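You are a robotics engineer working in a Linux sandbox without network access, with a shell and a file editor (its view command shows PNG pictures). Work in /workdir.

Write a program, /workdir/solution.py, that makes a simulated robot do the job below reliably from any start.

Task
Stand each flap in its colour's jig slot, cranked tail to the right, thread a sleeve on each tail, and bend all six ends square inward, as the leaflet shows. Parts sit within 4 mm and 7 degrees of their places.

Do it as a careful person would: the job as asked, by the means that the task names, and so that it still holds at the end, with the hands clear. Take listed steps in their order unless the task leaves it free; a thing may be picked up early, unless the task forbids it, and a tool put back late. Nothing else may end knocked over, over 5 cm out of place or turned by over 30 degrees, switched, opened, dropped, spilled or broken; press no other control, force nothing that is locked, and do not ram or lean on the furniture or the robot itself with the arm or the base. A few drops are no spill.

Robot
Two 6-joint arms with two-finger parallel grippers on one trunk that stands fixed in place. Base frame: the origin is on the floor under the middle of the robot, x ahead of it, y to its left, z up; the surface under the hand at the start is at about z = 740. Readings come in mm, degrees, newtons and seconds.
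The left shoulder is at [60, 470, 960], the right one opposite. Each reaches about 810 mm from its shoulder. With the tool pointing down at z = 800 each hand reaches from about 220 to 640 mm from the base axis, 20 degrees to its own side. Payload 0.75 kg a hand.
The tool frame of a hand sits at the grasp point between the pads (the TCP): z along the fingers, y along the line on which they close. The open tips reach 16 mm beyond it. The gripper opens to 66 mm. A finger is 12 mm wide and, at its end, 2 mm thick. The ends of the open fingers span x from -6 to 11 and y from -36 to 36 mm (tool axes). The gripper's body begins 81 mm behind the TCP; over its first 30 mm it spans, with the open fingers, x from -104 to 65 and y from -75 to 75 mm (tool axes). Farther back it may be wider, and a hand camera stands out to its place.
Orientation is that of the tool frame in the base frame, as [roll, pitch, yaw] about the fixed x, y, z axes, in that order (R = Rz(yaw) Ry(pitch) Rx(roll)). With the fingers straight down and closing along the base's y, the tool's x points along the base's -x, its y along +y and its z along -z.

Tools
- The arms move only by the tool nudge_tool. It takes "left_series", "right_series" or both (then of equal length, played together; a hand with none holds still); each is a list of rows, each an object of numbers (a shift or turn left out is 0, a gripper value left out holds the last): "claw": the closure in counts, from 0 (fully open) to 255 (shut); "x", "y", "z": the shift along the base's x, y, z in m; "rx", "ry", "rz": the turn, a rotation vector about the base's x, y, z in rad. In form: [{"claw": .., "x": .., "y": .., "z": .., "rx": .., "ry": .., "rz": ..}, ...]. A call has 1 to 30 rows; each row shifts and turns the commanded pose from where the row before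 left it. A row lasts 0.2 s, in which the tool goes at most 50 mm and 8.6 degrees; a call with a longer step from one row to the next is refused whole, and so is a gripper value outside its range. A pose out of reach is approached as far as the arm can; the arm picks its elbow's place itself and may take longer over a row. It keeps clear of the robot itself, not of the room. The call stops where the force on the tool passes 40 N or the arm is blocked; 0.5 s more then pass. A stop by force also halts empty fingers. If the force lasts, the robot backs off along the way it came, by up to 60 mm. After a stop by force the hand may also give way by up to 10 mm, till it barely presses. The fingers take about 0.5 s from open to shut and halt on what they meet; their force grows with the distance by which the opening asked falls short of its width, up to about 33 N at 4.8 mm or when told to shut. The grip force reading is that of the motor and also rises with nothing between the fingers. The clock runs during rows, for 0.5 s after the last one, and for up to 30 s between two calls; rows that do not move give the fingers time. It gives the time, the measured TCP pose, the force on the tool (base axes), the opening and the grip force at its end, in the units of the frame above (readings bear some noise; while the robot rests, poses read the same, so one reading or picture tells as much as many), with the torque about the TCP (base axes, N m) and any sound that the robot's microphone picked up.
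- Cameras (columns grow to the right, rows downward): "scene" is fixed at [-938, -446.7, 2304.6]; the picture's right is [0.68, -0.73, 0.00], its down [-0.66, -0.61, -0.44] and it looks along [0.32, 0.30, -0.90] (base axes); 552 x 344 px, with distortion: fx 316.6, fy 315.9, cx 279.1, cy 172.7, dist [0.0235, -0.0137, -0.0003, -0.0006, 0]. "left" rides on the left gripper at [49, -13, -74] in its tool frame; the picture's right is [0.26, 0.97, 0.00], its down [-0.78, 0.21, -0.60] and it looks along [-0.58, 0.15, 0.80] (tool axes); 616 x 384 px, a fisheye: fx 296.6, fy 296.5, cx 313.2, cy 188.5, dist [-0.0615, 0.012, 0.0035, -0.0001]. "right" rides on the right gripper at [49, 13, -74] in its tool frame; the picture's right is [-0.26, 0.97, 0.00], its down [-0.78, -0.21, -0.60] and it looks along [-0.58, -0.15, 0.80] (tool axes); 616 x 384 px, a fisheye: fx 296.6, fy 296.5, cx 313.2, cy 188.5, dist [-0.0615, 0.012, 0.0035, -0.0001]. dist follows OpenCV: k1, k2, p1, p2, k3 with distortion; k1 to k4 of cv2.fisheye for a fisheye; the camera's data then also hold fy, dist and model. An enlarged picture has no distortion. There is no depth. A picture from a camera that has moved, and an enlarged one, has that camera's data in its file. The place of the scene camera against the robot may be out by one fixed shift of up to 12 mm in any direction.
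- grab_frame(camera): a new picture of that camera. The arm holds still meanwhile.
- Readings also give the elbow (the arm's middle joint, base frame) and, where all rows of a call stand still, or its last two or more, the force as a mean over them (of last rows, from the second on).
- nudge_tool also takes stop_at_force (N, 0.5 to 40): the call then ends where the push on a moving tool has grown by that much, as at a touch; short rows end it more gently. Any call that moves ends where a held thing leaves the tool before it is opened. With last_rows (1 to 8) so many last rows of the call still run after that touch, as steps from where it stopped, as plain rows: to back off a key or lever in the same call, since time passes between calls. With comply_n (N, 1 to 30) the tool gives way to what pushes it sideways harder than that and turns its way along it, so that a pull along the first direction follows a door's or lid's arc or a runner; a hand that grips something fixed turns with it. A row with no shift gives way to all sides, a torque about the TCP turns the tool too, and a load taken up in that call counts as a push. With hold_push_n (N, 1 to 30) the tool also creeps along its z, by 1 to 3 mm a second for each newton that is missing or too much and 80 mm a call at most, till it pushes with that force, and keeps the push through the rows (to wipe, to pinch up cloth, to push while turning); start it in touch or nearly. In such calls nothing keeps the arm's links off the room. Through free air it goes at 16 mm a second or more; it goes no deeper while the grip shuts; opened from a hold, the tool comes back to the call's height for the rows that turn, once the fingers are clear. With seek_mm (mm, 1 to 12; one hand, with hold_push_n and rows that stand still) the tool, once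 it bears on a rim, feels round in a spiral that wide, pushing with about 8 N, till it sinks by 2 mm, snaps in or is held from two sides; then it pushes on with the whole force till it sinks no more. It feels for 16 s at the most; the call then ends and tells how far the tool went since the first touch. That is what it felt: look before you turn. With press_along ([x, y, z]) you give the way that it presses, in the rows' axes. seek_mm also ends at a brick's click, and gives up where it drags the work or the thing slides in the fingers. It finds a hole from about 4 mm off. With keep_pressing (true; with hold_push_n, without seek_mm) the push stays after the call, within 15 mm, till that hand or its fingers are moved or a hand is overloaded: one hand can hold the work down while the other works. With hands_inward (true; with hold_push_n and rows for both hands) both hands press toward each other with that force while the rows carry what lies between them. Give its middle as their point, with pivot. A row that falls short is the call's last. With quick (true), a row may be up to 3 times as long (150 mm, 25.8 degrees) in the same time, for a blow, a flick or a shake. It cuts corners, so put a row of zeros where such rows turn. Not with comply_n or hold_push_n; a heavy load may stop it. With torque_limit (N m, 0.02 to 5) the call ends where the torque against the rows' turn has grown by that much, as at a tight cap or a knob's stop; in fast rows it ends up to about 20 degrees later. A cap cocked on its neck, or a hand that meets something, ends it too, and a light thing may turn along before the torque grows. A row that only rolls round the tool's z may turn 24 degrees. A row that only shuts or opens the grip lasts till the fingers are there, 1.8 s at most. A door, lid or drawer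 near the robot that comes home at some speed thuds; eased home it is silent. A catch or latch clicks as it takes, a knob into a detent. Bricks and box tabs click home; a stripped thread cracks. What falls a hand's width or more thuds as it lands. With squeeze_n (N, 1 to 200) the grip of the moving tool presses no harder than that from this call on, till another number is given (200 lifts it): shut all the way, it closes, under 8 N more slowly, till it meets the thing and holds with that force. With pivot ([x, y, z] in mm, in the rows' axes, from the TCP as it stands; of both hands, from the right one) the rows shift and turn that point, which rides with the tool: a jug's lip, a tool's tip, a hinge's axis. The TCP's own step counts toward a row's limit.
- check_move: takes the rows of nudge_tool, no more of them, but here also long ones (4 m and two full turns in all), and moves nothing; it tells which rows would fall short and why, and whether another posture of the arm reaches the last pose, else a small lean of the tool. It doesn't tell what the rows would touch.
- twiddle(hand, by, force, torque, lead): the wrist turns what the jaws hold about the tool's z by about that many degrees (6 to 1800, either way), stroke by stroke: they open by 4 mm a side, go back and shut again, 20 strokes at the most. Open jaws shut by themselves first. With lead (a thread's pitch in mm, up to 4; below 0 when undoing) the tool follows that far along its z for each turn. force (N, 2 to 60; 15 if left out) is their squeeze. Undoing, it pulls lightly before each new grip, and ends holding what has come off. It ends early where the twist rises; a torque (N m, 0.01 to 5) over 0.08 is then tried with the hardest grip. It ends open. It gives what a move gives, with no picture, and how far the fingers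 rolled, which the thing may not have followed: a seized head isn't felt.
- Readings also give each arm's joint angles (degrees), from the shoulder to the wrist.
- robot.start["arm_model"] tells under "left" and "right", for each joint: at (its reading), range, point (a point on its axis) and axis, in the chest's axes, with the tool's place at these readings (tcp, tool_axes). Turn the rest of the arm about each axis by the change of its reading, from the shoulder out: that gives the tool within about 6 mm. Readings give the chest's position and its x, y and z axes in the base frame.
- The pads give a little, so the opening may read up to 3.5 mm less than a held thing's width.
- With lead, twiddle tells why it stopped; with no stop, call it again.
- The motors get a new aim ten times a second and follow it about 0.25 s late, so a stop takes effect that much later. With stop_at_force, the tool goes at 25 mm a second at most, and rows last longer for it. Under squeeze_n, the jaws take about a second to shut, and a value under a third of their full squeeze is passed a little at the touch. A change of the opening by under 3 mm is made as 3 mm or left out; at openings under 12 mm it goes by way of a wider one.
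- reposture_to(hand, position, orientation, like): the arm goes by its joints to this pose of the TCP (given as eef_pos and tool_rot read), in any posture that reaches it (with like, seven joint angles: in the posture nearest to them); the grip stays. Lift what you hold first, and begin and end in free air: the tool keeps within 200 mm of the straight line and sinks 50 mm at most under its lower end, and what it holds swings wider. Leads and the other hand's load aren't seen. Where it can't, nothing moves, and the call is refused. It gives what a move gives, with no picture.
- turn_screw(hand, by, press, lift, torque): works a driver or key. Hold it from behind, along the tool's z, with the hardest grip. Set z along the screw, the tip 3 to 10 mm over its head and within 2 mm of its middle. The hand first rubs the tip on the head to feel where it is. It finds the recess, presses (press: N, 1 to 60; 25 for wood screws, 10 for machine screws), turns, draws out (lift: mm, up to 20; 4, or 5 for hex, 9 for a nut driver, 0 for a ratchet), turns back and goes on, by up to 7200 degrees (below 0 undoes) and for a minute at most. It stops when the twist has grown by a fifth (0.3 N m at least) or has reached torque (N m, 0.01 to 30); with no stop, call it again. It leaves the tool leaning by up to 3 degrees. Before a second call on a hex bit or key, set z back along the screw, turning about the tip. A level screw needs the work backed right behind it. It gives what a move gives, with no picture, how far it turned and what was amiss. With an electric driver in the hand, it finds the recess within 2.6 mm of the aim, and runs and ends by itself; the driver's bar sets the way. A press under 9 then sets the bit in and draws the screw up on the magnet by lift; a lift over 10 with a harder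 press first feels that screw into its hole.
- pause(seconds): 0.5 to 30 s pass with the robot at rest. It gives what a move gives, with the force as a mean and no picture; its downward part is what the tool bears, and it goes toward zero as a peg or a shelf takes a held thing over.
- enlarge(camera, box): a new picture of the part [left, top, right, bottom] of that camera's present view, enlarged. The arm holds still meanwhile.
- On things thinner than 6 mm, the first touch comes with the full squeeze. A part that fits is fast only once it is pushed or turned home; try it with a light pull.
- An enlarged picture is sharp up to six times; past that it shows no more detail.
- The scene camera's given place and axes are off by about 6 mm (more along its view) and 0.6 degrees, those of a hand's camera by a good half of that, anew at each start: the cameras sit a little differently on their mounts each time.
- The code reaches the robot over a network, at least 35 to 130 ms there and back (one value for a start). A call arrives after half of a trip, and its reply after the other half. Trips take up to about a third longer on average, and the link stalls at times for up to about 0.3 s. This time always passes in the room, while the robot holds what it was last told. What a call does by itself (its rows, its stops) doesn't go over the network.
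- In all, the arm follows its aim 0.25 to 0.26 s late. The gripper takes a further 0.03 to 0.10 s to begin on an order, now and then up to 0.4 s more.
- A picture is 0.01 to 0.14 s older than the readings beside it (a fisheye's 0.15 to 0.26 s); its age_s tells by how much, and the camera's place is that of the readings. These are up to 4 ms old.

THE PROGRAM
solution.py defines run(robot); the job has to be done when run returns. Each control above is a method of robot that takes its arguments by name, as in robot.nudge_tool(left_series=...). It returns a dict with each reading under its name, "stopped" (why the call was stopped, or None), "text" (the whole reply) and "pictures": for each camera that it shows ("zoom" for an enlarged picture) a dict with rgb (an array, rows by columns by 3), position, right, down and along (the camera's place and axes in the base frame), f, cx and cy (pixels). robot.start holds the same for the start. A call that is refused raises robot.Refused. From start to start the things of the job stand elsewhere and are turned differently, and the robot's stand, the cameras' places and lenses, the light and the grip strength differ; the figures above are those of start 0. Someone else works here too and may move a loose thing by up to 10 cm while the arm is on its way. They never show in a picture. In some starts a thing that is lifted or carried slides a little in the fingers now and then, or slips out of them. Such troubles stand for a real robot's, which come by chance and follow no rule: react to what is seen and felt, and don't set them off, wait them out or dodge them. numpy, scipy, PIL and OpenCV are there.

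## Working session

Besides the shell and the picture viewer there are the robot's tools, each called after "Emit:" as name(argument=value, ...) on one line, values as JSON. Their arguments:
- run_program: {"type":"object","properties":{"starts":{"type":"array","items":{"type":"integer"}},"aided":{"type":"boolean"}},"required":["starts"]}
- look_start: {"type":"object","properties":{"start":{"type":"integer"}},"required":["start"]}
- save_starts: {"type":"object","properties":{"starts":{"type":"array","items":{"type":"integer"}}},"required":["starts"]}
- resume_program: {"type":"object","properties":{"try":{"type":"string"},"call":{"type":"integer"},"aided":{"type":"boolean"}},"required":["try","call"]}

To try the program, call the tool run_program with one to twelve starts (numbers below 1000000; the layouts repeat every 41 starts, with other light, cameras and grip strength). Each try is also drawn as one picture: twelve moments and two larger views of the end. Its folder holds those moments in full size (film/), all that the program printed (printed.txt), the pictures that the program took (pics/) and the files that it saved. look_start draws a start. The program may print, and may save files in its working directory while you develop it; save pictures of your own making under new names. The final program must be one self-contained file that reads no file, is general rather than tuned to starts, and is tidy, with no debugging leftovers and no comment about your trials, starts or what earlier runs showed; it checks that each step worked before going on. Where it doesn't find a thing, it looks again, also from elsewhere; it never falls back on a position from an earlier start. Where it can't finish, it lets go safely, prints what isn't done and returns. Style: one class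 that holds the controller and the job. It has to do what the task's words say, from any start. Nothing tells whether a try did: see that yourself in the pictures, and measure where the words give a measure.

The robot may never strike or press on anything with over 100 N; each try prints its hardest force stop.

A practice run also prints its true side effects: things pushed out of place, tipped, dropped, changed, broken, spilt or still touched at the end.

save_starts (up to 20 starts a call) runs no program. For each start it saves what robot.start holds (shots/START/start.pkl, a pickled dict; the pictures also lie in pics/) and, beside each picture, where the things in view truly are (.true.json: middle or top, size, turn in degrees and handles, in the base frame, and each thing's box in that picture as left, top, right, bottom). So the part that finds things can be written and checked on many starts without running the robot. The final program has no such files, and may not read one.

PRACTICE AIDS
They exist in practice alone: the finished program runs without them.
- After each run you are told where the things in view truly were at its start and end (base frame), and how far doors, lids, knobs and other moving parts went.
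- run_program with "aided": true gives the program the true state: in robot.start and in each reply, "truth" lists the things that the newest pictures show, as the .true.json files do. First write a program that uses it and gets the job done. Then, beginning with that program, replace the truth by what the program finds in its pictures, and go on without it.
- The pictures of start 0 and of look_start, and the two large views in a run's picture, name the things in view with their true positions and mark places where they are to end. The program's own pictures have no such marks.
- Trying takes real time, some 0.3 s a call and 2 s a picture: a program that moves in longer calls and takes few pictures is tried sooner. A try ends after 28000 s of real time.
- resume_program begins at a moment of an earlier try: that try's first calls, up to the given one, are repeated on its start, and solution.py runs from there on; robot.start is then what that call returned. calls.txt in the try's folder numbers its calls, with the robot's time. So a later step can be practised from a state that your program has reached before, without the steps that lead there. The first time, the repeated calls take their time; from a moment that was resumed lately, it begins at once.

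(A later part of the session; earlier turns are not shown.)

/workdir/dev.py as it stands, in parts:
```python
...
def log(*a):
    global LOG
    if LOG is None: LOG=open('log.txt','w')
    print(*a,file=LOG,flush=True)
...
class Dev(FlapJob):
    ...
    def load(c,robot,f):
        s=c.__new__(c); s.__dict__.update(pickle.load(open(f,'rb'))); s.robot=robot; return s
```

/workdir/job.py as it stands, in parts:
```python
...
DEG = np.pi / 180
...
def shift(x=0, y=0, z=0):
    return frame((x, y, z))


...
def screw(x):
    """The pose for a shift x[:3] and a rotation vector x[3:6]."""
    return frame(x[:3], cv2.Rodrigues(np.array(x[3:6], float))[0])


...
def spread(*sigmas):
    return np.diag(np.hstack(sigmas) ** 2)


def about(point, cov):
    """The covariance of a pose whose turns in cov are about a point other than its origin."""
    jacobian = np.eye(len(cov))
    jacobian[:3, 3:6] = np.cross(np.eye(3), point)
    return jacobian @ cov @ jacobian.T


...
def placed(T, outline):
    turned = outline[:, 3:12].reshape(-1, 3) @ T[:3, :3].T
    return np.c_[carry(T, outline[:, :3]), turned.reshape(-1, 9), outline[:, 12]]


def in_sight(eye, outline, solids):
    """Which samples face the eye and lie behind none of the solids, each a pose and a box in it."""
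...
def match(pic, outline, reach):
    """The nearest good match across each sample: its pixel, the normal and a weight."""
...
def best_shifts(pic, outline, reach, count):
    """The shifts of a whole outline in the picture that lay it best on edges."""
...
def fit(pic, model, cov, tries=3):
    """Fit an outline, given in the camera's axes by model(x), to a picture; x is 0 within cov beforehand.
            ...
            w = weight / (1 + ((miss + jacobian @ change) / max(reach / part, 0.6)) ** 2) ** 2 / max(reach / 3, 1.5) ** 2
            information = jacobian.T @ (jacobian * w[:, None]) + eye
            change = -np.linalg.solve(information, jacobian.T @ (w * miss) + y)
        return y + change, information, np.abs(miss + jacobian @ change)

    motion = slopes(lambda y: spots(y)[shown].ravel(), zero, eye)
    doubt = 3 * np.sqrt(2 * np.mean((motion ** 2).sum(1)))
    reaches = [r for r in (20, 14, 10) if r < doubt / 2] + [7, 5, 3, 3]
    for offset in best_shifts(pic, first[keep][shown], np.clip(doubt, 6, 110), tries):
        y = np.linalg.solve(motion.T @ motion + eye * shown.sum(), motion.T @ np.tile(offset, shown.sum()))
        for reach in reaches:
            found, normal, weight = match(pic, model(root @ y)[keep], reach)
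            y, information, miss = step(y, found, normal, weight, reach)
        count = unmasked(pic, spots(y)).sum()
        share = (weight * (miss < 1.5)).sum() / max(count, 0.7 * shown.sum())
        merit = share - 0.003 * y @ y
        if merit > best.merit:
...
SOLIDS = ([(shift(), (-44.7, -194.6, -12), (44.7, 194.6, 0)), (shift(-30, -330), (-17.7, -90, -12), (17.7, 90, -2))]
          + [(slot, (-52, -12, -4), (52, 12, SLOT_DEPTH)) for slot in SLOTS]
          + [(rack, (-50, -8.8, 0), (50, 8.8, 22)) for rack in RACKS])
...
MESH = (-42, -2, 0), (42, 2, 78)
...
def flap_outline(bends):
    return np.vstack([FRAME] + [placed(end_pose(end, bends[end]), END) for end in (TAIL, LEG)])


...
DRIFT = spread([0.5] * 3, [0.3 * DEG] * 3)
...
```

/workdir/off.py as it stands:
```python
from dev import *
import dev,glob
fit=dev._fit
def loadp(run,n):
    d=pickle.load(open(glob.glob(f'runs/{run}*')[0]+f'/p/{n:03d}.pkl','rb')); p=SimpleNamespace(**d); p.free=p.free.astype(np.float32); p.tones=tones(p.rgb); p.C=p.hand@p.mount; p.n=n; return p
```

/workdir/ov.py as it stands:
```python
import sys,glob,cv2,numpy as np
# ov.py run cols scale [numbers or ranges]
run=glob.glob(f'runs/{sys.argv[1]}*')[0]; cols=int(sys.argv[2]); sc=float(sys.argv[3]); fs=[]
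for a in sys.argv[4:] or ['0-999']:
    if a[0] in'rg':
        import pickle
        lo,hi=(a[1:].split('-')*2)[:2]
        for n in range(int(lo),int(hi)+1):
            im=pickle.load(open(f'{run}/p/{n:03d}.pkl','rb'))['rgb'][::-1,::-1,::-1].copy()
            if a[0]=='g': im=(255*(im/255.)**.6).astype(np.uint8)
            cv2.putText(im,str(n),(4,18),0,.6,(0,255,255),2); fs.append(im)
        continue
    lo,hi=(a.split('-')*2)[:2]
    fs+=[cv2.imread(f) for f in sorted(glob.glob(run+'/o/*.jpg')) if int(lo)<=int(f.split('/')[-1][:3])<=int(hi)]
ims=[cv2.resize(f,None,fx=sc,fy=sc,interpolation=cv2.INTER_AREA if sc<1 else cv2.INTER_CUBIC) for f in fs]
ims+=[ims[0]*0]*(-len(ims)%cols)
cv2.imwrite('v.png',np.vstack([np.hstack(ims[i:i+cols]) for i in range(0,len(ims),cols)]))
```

```bash
cd /workdir && for r in 34 76 46 45; do echo == $r; grep "^WATCH\|^DIP\|CHECKPOINT stood\|inspect_flap" runs/023_start$r/log.txt | sed '/stood2/q' | cut -c1-130; done
```

```text
== 34
WATCH [ 0.2 -0.2 -1.5  0.1 -0.3 -0.2] in slot [ 1.1  1.  63.9  0.1 -0.2 -0.6]
DIP from [2.31 0.78 7.57] aimed [-0.13  0.29  0.27] after [ 1.93 -0.25 -0.22] depth -6.46
WATCH [ 0.3  0.2 -1.4  0.2 -0.2 -0.2] in slot [ 0.8 -0.2 21.8 -1.5 -0.5 -1.8]
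WATCH [ 0.2 -0.3 -1.4 -0.2 -0.2  0.1] in slot [-0.2  0.6 -1.2 -0.2 -0.3 -0.1]
  fit p37 see_flap<inspect_flap share 0.86 n 167 chi 0 x [-0.59 -0.16 -0.5   0.06 -0.1  -0.37  0.09 -0.13] sd [0.56 0.51 0.34 0.21
CHECKPOINT stood0 call 89
WATCH [ 4.2  0.5 -2.9  0.1 -4.8 -0.2] in slot [ 5.6  1.8 62.3  0.2 -5.  -0.1]
DIP from [ 3.58 -0.11 10.64] aimed [-0.38  0.49  0.51] after [ 1.56 -0.05 -0.05] depth -7.16
WATCH [-0.9  0.7 -0.2  1.   0.4 -0.1] in slot [-1.  -0.3 22.  -1.   0.7 -1. ]
WATCH [-0.2  0.4 -0.5  0.3  0.1  0.1] in slot [ 0.2  0.8  0.3  0.4  0.1 -0. ]
  fit p56 see_flap<inspect_flap share 0.81 n 167 chi 1 x [-0.72  0.41  0.44  1.34 -0.11 -0.16 -0.21 -0.56] sd [0.57 0.49 0.35 0.21
CHECKPOINT stood1 call 141
WATCH [ 2.   0.4  0.3  0.1 -1.1  0.1] in slot [-1.   1.7 64.7  0.3 -1.3  0.4]
DIP from [ 2.25 -1.14  6.66] aimed [-0.27 -0.02 -0.02] after [1.46 0.12 0.1 ] depth -7.11
WATCH [ 1.1  0.1 -0.1  0.1 -0.9  0. ] in slot [-0.2 -0.9 22.2 -1.2 -0.5 -0.5]
WATCH [-1.8 -0.2  0.7 -0.1  0.3  0.2] in slot [ 0.  -0.2  0.5 -0.1  0.4 -0.1]
  fit p75 see_flap<inspect_flap share 0.78 n 167 chi 2 x [ 0.77 -0.1   0.04 -2.03 -0.63  0.04  0.4   0.69] sd [1.03 0.56 0.52 0.19
CHECKPOINT stood2 call 186
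== 76
WATCH [-2.   1.2  0.4  0.6 -0.5  0.2] in slot [-1.8  3.6 67.3  0.8 -0.3  0.2]
DIP from [ 2.55  0.71 10.4 ] aimed [ 0.41 -0.52 -0.47] after [0.76 0.43 0.38] depth -3.93
WATCH [-0.9  0.6  0.3  0.5 -0.4  0.1] in slot [-1.3  0.5 25.6 -0.6 -0.9  0.1]
WATCH [-6.5 -0.   4.6 -0.3  6.6  0.3] in slot [-4.5  1.   8.7 -0.9  6.8  0.2]
DIP from [ 2.06  1.42 13.28] aimed [-0.49 -0.14 -0.11] after [-0.44 -0.91 -0.68] depth -6.97
WATCH [ 0.   0.8  0.   0.7  0.  -0.1] in slot [ 1.5 -0.4 22.8  0.4 -0.9 -0. ]
WATCH [-0.6  0.2 -0.1  0.1  0.2 -0. ] in slot [-1.9  0.6  0.6  0.3  0.5 -0. ]
  fit p43 see_flap<inspect_flap share 0.82 n 167 chi 2 x [-0.55  0.62 -0.02  2.34  0.14  0.18 -0.09 -0.48] sd [0.83 0.63 0.49 0.23
CHECKPOINT stood0 call 102
WATCH [ 0.1  0.6  0.1  0.1 -0.4 -0.1] in slot [-0.3 -0.7 66.3  0.1 -0.3 -0. ]
DIP from [2.23 0.5  7.79] aimed [ 0.25 -0.11 -0.1 ] after [ 0.49 -0.04 -0.04] depth -5.98
WATCH [-0.9  0.5  0.1  0.5 -0.5  0.1] in slot [-0.3  0.  23.8 -0.6 -0.9 -0.7]
WATCH [-0.6 -0.1 -0.2 -0.1 -0.3  0.1] in slot [-0.2 -0.1  0.1 -0.4 -0.3 -0.1]
  fit p62 see_flap<inspect_flap share 0.80 n 167 chi 1 x [-0.07  0.13  0.21 -1.76 -0.08 -0.11 -0.49 -0.33] sd [0.6  0.55 0.35 0.24
CHECKPOINT stood1 call 153
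WATCH [ 3.5  0.9 -2.6  0.2 -3.8  0.1] in slot [ 4.6  1.  64.   0.1 -4.   0.1]
DIP from [ 3.5  -0.2   9.58] aimed [ 0.59 -0.3  -0.28] after [ 1.57 -0.49 -0.46] depth -7.73
WATCH [-1.1  0.3 -0.1  0.4  0.5  0.2] in slot [-0.5 -0.2 21.8 -0.7  0.3 -1.1]
WATCH [-1.3 -0.4 -0.2 -0.1  0.3  0.3] in slot [-0.8  0.2  0.4 -0.2  0.1 -0. ]
  fit p85 see_flap<inspect_flap share 0.74 n 167 chi 0 x [-0.39  0.09  0.1  -0.05  0.03 -0.32 -0.29 -0.15] sd [0.59 0.54 0.37 0.22
CHECKPOINT stood2 call 212
== 46
WATCH [ 0.6  0.5 -0.2  0.2 -0.5  0.1] in slot [ 2.8  2.4 64.2  0.  -0.9  0.2]
DIP from [2.45 0.59 8.88] aimed [-0.01 -0.55 -0.49] after [ 0.72 -2.45 -2.21] depth -8.27
WATCH [-0.   0.3 -0.3  0.5 -0.2 -0.1] in slot [ 3.2 -0.7 21.1 -1.1 -1.  -0.5]
WATCH [-0.1 -0.1 -0.2  0.3 -0.5  0.2] in slot [ 0.4  0.  -0.1  0.2 -0.6  0.3]
  fit p37 see_flap<inspect_flap share 0.75 n 167 chi 0 x [ 0.05  0.06 -0.35 -1.1  -0.09 -0.    0.15 -0.23] sd [0.57 0.53 0.35 0.22
CHECKPOINT stood0 call 90
WATCH [-1.  -0.3 -1.6 -0.3  0.3  0.2] in slot [-0.7 -1.  62.7 -0.4  0.   0.2]
DIP from [3.52 0.19 8.22] aimed [ 0.64 -0.19 -0.18] after [ 2.69 -1.57 -1.44] depth -7.82
WATCH [-0.7 -0.2 -0.9 -0.   0.2  0.3] in slot [ 1.  -0.5 21.3 -1.7 -0.1 -0.6]
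WATCH [-0.5 -0.1 -0.9  0.  -0.   0.2] in slot [-1.  -0.5  0.6 -0.1 -0.1  0.6]
  fit p56 see_flap<inspect_flap share 0.74 n 167 chi 0 x [ 0.01  0.27  0.33 -0.06 -0.02  0.36  0.95 -0.09] sd [0.64 0.59 0.38 0.27
CHECKPOINT stood1 call 135
WATCH [ 0.7  0.4  0.1  0.2 -0.8  0.4] in slot [ 0.3  1.2 65.1  0.3 -1.   0.1]
DIP from [ 2.12 -0.66  6.5 ] aimed [-0.49 -0.18 -0.16] after [1.62 0.12 0.12] depth -6.92
WATCH [-0.9  0.2 -6.2  0.6  0.1  0.4] in slot [-1.6 -0.9 16.4 -0.8  0.  -0.5]
WATCH [ 0.5 -0.   6.1  0.1 -0.3  0.5] in slot [ 0.   0.4  4.9 -0.1 -0.3  0.2]
  fit p75 see_flap<inspect_flap share 0.66 n 167 chi 1 x [-0.09  0.04  0.77 -0.28 -0.59  0.23  1.17  0.26] sd [0.78 0.6  0.46 0.26
  fit p75 see_flap<inspect_flap share 0.51 n 167 chi 3 x [ 1.48 -0.35  0.08  1.56  0.42  0.9  -0.39  1.26] sd [0.89 0.73 0.58 0.36
  fit p75 see_flap<inspect_flap share 0.68 n 167 chi 12 x [ 0.75 -0.51  0.79 -0.78 -4.93  0.2   0.83 -0.09] sd [0.82 0.62 0.42 0.2
  fit p75 see_flap<inspect_flap share 0.54 n 168 chi 10 x [ 0.48  0.17  0.42  3.25  3.39  1.12 -0.05  2.24] sd [0.82 0.71 0.67 0.3
  fit p75 see_flap<inspect_flap share 0.42 n 168 chi 11 x [-1.32  0.28  1.13 -4.16 -3.47 -0.33  0.69  0.26] sd [1.01 0.77 0.41 0.3
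  fit p75 see_flap<inspect_flap share 0.49 n 167 chi 20 x [ 2.13 -0.44 -0.35  4.67  4.59  1.59 -0.07  2.61] sd [0.82 0.69 0.76 0.3
  fit p75 see_flap<inspect_flap share 0.32 n 162 chi 18 x [-3.04  0.56 -3.69 -5.39 -3.15 -0.63  0.29 -0.06] sd [1.05 0.78 0.35 0.3
  fit p75 see_flap<inspect_flap share 0.20 n 167 chi 2 x [-1.57 -0.   -1.14  0.31 -1.25 -0.12  0.12 -0.36] sd [0.74 0.76 1.07 0.47
  fit p75 see_flap<inspect_flap share 0.24 n 157 chi 6 x [ 2.55 -0.84 -1.36  2.59  1.29  1.13  0.01  0.03] sd [1.23 0.8  0.31 0.39
  fit p75 see_flap<inspect_flap share 0.20 n 166 chi 3 x [-0.56 -0.7  -2.23  2.48 -0.46 -0.13 -0.12  0.03] sd [0.63 0.74 1.08 0.41
  fit p75 see_flap<inspect_flap share 0.25 n 156 chi 2 x [ 1.66 -0.6  -1.84  0.55  0.54  0.34  0.12 -0.04] sd [1.22 0.8  0.24 0.4 
  fit p75 see_flap<inspect_flap share 0.20 n 166 chi 4 x [-2.82 -0.18 -1.99  2.08 -0.29 -0.01  0.05  0.07] sd [0.58 0.75 1.09 0.43
  fit p75 see_flap<inspect_flap share 0.23 n 156 chi 2 x [-0.38  0.06 -2.51 -0.65 -0.75  0.07 -0.03 -0.02] sd [1.22 0.81 0.26 0.41
CHECKPOINT stood2 call 181
== 45
WATCH [ 0.3  0.5  0.1  0.2 -0.4  0. ] in slot [-0.4  1.4 64.6  0.1 -0.4  0.1]
DIP from [3.21 0.54 8.82] aimed [ 0.44 -0.41 -0.36] after [ 1.17 -1.08 -0.95] depth -7.07
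WATCH [-0.7  0.5  0.5  0.5 -0.2  0.3] in slot [ 0.8 -0.2 22.6 -0.8 -0.9 -0.7]
WATCH [-1.1  0.   0.7  0.2 -0.2  0.4] in slot [-0.9 -0.7  0.2  0.1 -0.2  0.3]
  fit p37 see_flap<inspect_flap share 0.76 n 167 chi 2 x [ 0.73  0.3  -0.51 -2.36 -0.06 -0.06  0.17 -0.31] sd [0.7  0.69 0.41 0.28
CHECKPOINT stood0 call 89
WATCH [-0.6  0.4  0.5  0.1 -0.4  0.1] in slot [-1.3 -0.2 67.7  0.5 -0.1  0.1]
DIP from [ 2.45 -0.43  6.91] aimed [-0.36 -0.45 -0.41] after [ 2.72 -0.34 -0.27] depth -9.26
WATCH [-2.5  0.5  0.2  0.8  0.2  0.1] in slot [-1.8 -0.2 20.6 -0.8  0.1 -1. ]
WATCH [-1.8  0.3  0.3  0.5 -0.3  0.2] in slot [-1.1  1.   1.   0.5 -0.2  0. ]
  fit p56 see_flap<inspect_flap share 0.78 n 167 chi 3 x [-1.01  0.72  1.09  2.71  0.2   0.33  0.53 -0.01] sd [0.77 0.71 0.45 0.29
CHECKPOINT stood1 call 139
WATCH [ 1.5  0.1  0.7  0.2 -1.8  0.4] in slot [ 0.5  0.1 64.8  0.2 -1.6  0.2]
DIP from [ 3.18 -1.4   6.69] aimed [ 0.32 -0.44 -0.42] after [ 1.82 -0.31 -0.28] depth -7.51
WATCH [-3.5  0.1 -0.4  0.6  1.5  0.4] in slot [-4.1 -0.9 21.4 -0.6  2.1 -0.1]
WATCH [ 1.1  0.2  0.2  0.6 -0.6  0.4] in slot [ 0.2  1.   0.9  0.7 -0.3  0.5]
  fit p75 see_flap<inspect_flap share 0.72 n 167 chi 3 x [-1.23  0.65  1.26  2.4  -0.1   0.28 -0.11  0.11] sd [0.93 0.59 0.49 0.19
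CHECKPOINT stood2 call 184
```

```bash
cd /workdir && grep -B3 "WATCH \[-0.9  0.2 -6.2" runs/023_start46/log.txt | cut -c1-170; grep -A3 "WATCH \[-0.9  0.2 -6.2" runs/023_start46/log.txt | cut -c1-170; python ov.py 023_start46 2 1 73 r73
```

```text
  fit p73 see_flap<watch_held_flap share 0.32 n 217 chi 2 x [-4.83  0.21  0.66  0.02 -0.18  0.06  0.   -0.01] sd [1.   0.73 0.37 0.26 0.38 0.27 0.49 0.48] 0.1s
  fit p73 see_flap<watch_held_flap share 0.30 n 166 chi 2 x [-2.98  0.02  1.64 -0.05 -1.54  0.12 -0.02 -0.01] sd [0.38 0.62 0.78 0.39 0.23 0.34 0.47 0.47] 0.1s
  fit p73 see_flap<watch_held_flap share 0.32 n 217 chi 3 x [-3.54  0.26 -5.54  0.02 -0.35  0.01  0.    0.  ] sd [0.88 0.71 0.46 0.26 0.35 0.26 0.48 0.47] 0.1s
WATCH [-0.9  0.2 -6.2  0.6  0.1  0.4] in slot [-1.6 -0.9 16.4 -0.8  0.  -0.5]
WATCH [-0.9  0.2 -6.2  0.6  0.1  0.4] in slot [-1.6 -0.9 16.4 -0.8  0.  -0.5]
move c177 t265 right insert_flap at [   0.1 -153.9   56. ] err [ 0.5  0.5 -1.2] q [ -10.   30.  105.   50.   68. -135.] dq [ 0.07  0.18 -0.02  0.15 -0.19  0.22] F [0.0, -
  fit p74 see_flap<watch_held_flap share 0.67 n 167 chi 3 x [ 0.54 -0.04  6.15  0.09 -0.29  0.48  0.02  0.08] sd [0.85 0.69 0.51 0.27 0.28 0.21 0.46 0.45] 0.1s
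  fit p74 see_flap<watch_held_flap share 0.49 n 163 chi 5 x [ 2.1  -0.21  8.04 -0.09  3.66  0.14  0.01  0.01] sd [0.92 0.8  0.59 0.4  0.39 0.26 0.48 0.48] 0.1s
```

View /workdir/v.png

```text
read_image /workdir/v.png failed: ret.returncode=1, ret.stderr=b'convert: the picture is 1232x5544 pixels; each side may be at most 4096\n'
```

```bash
cd /workdir && grep "p73 " runs/023_start46/log.txt | cut -c1-130 | head -5; python - <<'E'
import cv2,numpy as np,pickle
a=cv2.imread('runs/023_start46/o/073_0.jpg'); b=pickle.load(open('runs/023_start46/p/073.pkl','rb'))['rgb'][::-1,::-1,::-1]
cv2.imwrite('v.png',np.hstack([a,b]))
E
```

```text
  fit p73 see_flap<watch_held_flap share 0.59 n 197 chi 4 x [-0.93  0.19 -6.19  0.55  0.11  0.41  0.02  0.13] sd [0.82 0.69 0.38 0
  fit p73 see_flap<watch_held_flap share 0.47 n 189 chi 3 x [ 3.05 -0.23  1.38 -0.02  3.39  0.33  0.03 -0.  ] sd [0.83 0.67 0.42 0
  fit p73 see_flap<watch_held_flap share 0.52 n 197 chi 4 x [ 2.6   0.05 -3.68  0.17 -5.96  0.65  0.08 -0.09] sd [0.73 0.58 0.38 0
  fit p73 see_flap<watch_held_flap share 0.38 n 186 chi 8 x [ 8.64 -0.36 -2.78  0.22  1.94  0.04  0.    0.  ] sd [0.84 0.76 0.54 0
  fit p73 see_flap<watch_held_flap share 0.28 n 204 chi 3 x [ 4.5   0.06 -3.77  0.34  0.4   0.17 -0.01  0.01] sd [0.69 0.54 0.28 0
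```

View /workdir/v.png

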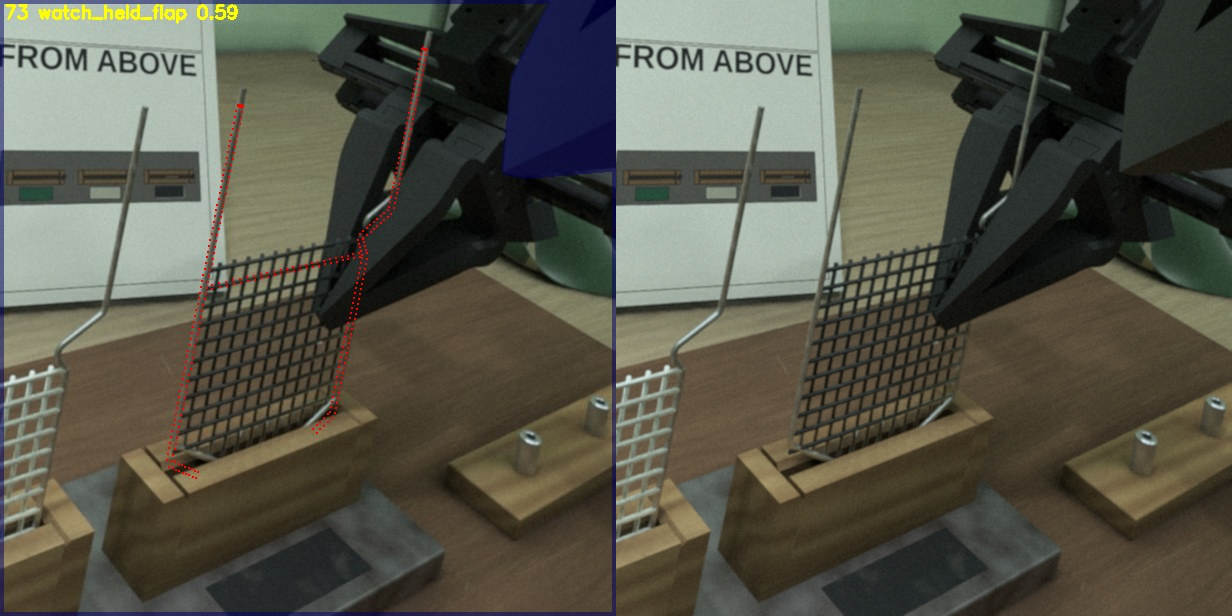

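```bash
cd /workdir && python - <<'E'
s=open('job.py').read()
a="    for offset in best_shifts(pic, first[keep][shown], np.clip(doubt, 6, 110), tries):"
assert a in s
s=s.replace(a,"    for offset in [np.zeros(2)] + best_shifts(pic, first[keep][shown], np.clip(doubt, 6, 110), tries):")
open('job.py','w').write(s)
E
cat > t5.py <<'E'
from off import *
import re
# replay the watch fits; compare the best fit with those one mesh pitch up and down
for run in ('023_start46','023_start45','023_start76','023_start34','023_start43'):
  seen=set()
  for l in open(f'runs/{run}/log.txt'):
    m=re.match(r'  fit p(\d+) see_flap<(watch_held_flap|inspect_flap)',l)
    if not m or m.group(1) in seen: continue
    seen.add(m.group(1)); p=loadp(run,int(m.group(1)))
    k=int(np.argmin([abs(f[0][1,3]-(p.C@shift(z=330))[1,3])+abs(f[0][0,3])*5+(f[0][2,3]<-5)*999 for f in p.flaps])); k=max(i for i,f in enumerate(p.flaps) if f[0][2,3]>-5)
    pose,b=p.flaps[k]; sol=SOLIDS+[(f[0],*MESH) for i,f in enumerate(p.flaps) if i!=k]
    def go(pose,cov):
        shown=in_sight(p.C[:3,3],placed(pose,flap_outline(b)),sol)
        r=fit(p,lambda x:placed(inv(p.C)@pose@screw(x),flap_outline(b+x[6:])[shown]),block_diag(cov,spread(np.ones(2)*.5*DEG))); r.pose=pose@screw(r.x); return r
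    r=go(pose,about((25,0,48),spread(4,.7,4,.7*DEG,4*DEG,.7*DEG)))
    alt=[go(r.pose@shift(z=d),DRIFT).share for d in(-6.35,6.35)]
    print(run[4:],m.group(1),k,f'{r.share:.2f}',r.x[[0,2]].round(1),np.round(alt,2),end=' | ')
  print()
E
python t5.py
```

```text
start46 28 0 0.82 [ 0.6 -0.2] [0.58 0.57] | start46 35 0 0.70 [-0.  -0.3] [0.63 0.52] | start46 36 0 0.77 [-0.1 -0.2] [0.69 0.56] | start46 37 0 0.74 [-0.5  0.2] [0.65 0.55] | start46 47 1 0.78 [-1.  -1.6] [0.56 0.52] | start46 54 1 0.73 [-0.7 -0.9] [0.66 0.52] | start46 55 1 0.76 [-0.5 -0.9] [0.66 0.5 ] | start46 56 1 0.73 [-0.2  0.4] [0.65 0.47] | start46 66 2 0.77 [0.7 0.1] [0.54 0.53] | start46 73 2 0.59 [-0.9 -6.2] [0.6  0.68] | start46 74 2 0.68 [0.6 6.2] [0.63 0.52] | start46 75 2 0.68 [-0.4  0.9] [0.56 0.49] | 
start45 28 0 0.82 [0.3 0.1] [0.59 0.54] | start45 35 0 0.76 [-0.7  0.5] [0.65 0.56] | start45 36 0 0.75 [-1.1  0.7] [0.66 0.5 ] | start45 37 0 0.68 [-0.3  0.6] [0.64 0.51] | start45 47 1 0.80 [-0.6  0.5] [0.58 0.54] | start45 54 1 0.74 [-2.5  0.2] [0.66 0.53] | start45 55 1 0.74 [-1.8  0.3] [0.64 0.51] | start45 56 1 0.65 [-0.7  0. ] [0.64 0.49] | start45 66 2 0.73 [1.5 0.7] [0.47 0.49] | start45 73 2 0.67 [-0.1 -1. ] [0.55 0.47] | start45 74 2 0.70 [1.1 0.2] [0.65 0.58] | start45 75 2 0.65 [ 3.4 -0.2] [0.58 0.45] | 
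start76 28 0 0.79 [-2.   0.4] [0.59 0.53] | start76 35 0 0.77 [-0.8  0.3] [0.65 0.49] | start76 36 0 0.51 [0.9 0.4] [0.46 0.46] | start76 41 0 0.68 [-0.1  0. ] [0.62 0.54] | start76 42 0 0.57 [2.9 0. ] [0.53 0.46] | start76 43 0 0.56 [ 3.5 -1.5] [0.53 0.4 ] | start76 53 1 0.79 [0.1 0.1] [0.57 0.55] | start76 60 1 0.75 [-0.9  0.2] [0.63 0.5 ] | start76 61 1 0.76 [-0.6 -0.2] [0.67 0.54] | start76 62 1 0.75 [-1.2  1.2] [0.71 0.57] | start76 76 2 0.81 [ 3.5 -2.6] [0.56 0.52] | start76 83 2 0.74 [-1.1 -0.1] [0.64 0.51] | start76 84 2 0.75 [-1.4 -0.2] [0.66 0.49] | start76 85 2 0.77 [-0.4  0.2] [0.67 0.5 ] | 
start34 28 0 0.85 [ 0.2 -1.5] [0.6 0.6] | start34 35 0 0.80 [ 0.3 -1.4] [0.71 0.55] | start34 36 0 0.79 [ 0.1 -1.4] [0.74 0.53] | start34 37 0 0.86 [-0.4 -0.6] [0.75 0.6 ] | start34 47 1 0.86 [ 4.2 -2.9] [0.61 0.54] | start34 54 1 0.80 [-0.9 -0.2] [0.71 0.57] | start34 55 1 0.82 [-0.2 -0.5] [0.73 0.54] | start34 56 1 0.80 [-0.1 -0.1] [0.69 0.62] | start34 66 2 0.80 [2.  0.2] [0.56 0.53] | start34 73 2 0.75 [ 1.1 -0.1] [0.64 0.53] | start34 74 2 0.77 [-1.8  0.8] [0.68 0.54] | start34 75 2 0.77 [-1.6  1.4] [0.67 0.52] | 
start43 28 0 0.81 [-3.4 -1.5] [0.58 0.58] | start43 35 0 0.76 [0.1 0.3] [0.67 0.5 ] | start43 36 0 0.72 [0.7 0.3] [0.69 0.54] | start43 37 0 0.80 [-1.6 -1.5] [0.7  0.52] | start43 41 0 0.76 [0.9 1.6] [0.58 0.6 ] | start43 48 0 0.75 [1.2 0.9] [0.62 0.48] | start43 49 0 0.71 [3.9 0.7] [0.66 0.46] | start43 50 0 0.72 [ 0.5 -0.9] [0.7  0.52] | start43 60 1 0.80 [-0.2 -0.5] [0.58 0.54] | start43 67 1 0.78 [-0.4 -0.7] [0.67 0.59] | start43 68 1 0.80 [ 0.1 -0.7] [0.7  0.51] | start43 69 1 0.80 [-1.   0.7] [0.69 0.49] | start43 79 2 0.78 [ 0.4 -1.7] [0.55 0.52] | start43 86 2 0.74 [-0.4 -1.4] [0.61 0.48] | start43 87 2 0.74 [ 0.2 -1.7] [0.66 0.5 ] | start43 88 2 0.76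 [-0.6 -1.3] [0.66 0.47] | 
```

```bash
cd /workdir && cat > solution.py <<'E'
def run(robot):
    r=robot.grab_frame(camera='right')
    for t in r['truth']['things'] if isinstance(r['truth'],dict) else r['truth']:
        if 'sleeve' in t['name'] or 'leaf flap' in t['name']: print({k:v for k,v in t.items() if k!='box'})
    r=robot.grab_frame(camera='scene')
    for t in r['truth']['things'] if isinstance(r['truth'],dict) else r['truth']:
        if 'sleeve' in t['name'] or 'leaf flap' in t['name']: print({k:v for k,v in t.items() if k!='box'})
E
tail -2 runs/023_start59/calls.txt
```

```text
367 531.0 s nudge_tool
368 534.4 s reposture_to
```

Emit:
resume_program(try="023_start59", call=368, aided=true)

```text
start 59: the program ran to its end; ended at 535 s after 2 calls; force stops 0; side effects: none; picture: runs/024_start59/film.png
truly, at the start (base frame, mm): green leaf flap middle [485.0, 88.0, 820.0], turned 0.0 degrees; barrel sleeve middle [480.0, -510.0, 775.0], turned -90.0 degrees; white leaf flap middle [485.0, 23.0, 820.0], turned 0.0 degrees; barrel sleeve middle [480.0, -570.0, 775.0], turned -90.0 degrees; black leaf flap middle [485.0, 153.0, 820.0], turned 0.0 degrees; barrel sleeve middle [480.0, -630.0, 775.0], turned -90.0 degrees; black flap leg end middle [440.0, 156.0, 880.0], turned to -0.0 degrees (shut -110.0, open 110.0); green flap leg end middle [440.0, 91.0, 880.0], turned to -0.0 degrees (shut -110.0, open 110.0); flap jig middle [510.0, -240.0, 781.0], turned -90.0 degrees; flap work board middle [480.0, -240.0, 760.0], turned -90.0 degrees
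truly, at the end (base frame, mm): green leaf flap middle [513.0, -114.0, 836.0], turned -90.0 degrees; white leaf flap middle [513.0, -244.0, 836.0], turned -90.0 degrees; barrel sleeve middle [514.0, -289.0, 872.0], turned -136.0 degrees; black leaf flap middle [512.0, -374.0, 836.0], turned -90.0 degrees; barrel sleeve middle [514.0, -419.0, 872.0], turned -135.0 degrees; flap jig middle [510.0, -240.0, 781.0], turned -90.0 degrees; green flap leg end middle [515.0, -85.0, 879.0], turned to 91.6 degrees (shut -110.0, open 110.0); flap work board middle [480.0, -240.0, 760.0], turned -90.0 degrees
truly, parts that move: black flap leg end turns from -110 (shut) to 110 (open) degrees: -0 at the start, -0 to 91.7 on the way, 91.7 at the end; green flap leg end turns from -110 (shut) to 110 (open) degrees: -0 at the start, -0 to 91.6 on the way, 91.6 at the end
{'name': 'green leaf flap', 'centre': [513.0, -114.0, 836.0], 'size': [93.0, 2.0, 125.0], 'yaw': -90.0, 'tilt': 3, 'foot_top_z': [774.0, 899.0]}
{'name': 'white leaf flap', 'centre': [513.0, -244.0, 836.0], 'size': [93.0, 2.0, 125.0], 'yaw': -90.0, 'tilt': 3, 'foot_top_z': [774.0, 899.0]}
{'name': 'barrel sleeve', 'centre': [514.0, -289.0, 872.0], 'size': [9.0, 9.0, 15.0], 'yaw': -136.0, 'tilt': 11, 'foot_top_z': [863.0, 880.0]}
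{'name': 'black leaf flap', 'centre': [512.0, -374.0, 836.0], 'size': [93.0, 2.0, 125.0], 'yaw': -90.0, 'tilt': 2, 'foot_top_z': [774.0, 899.0]}
{'name': 'barrel sleeve', 'centre': [514.0, -419.0, 872.0], 'size': [9.0, 9.0, 15.0], 'yaw': -135.0, 'tilt': 11, 'foot_top_z': [863.0, 880.0]}
{'name': 'green leaf flap', 'centre': [513.0, -114.0, 836.0], 'size': [93.0, 2.0, 125.0], 'yaw': -90.0, 'tilt': 3, 'foot_top_z': [774.0, 899.0]}
{'name': 'white leaf flap', 'centre': [513.0, -244.0, 836.0], 'size': [93.0, 2.0, 125.0], 'yaw': -90.0, 'tilt': 3, 'foot_top_z': [774.0, 899.0]}
{'name': 'barrel sleeve', 'centre': [514.0, -289.0, 872.0], 'size': [9.0, 9.0, 15.0], 'yaw': -136.0, 'tilt': 11, 'foot_top_z': [863.0, 880.0]}
{'name': 'black leaf flap', 'centre': [512.0, -374.0, 836.0], 'size': [93.0, 2.0, 125.0], 'yaw': -90.0, 'tilt': 2, 'foot_top_z': [774.0, 899.0]}
{'name': 'barrel sleeve', 'centre': [514.0, -419.0, 872.0], 'size': [9.0, 9.0, 15.0], 'yaw': -135.0, 'tilt': 11, 'foot_top_z': [863.0, 880.0]}
```

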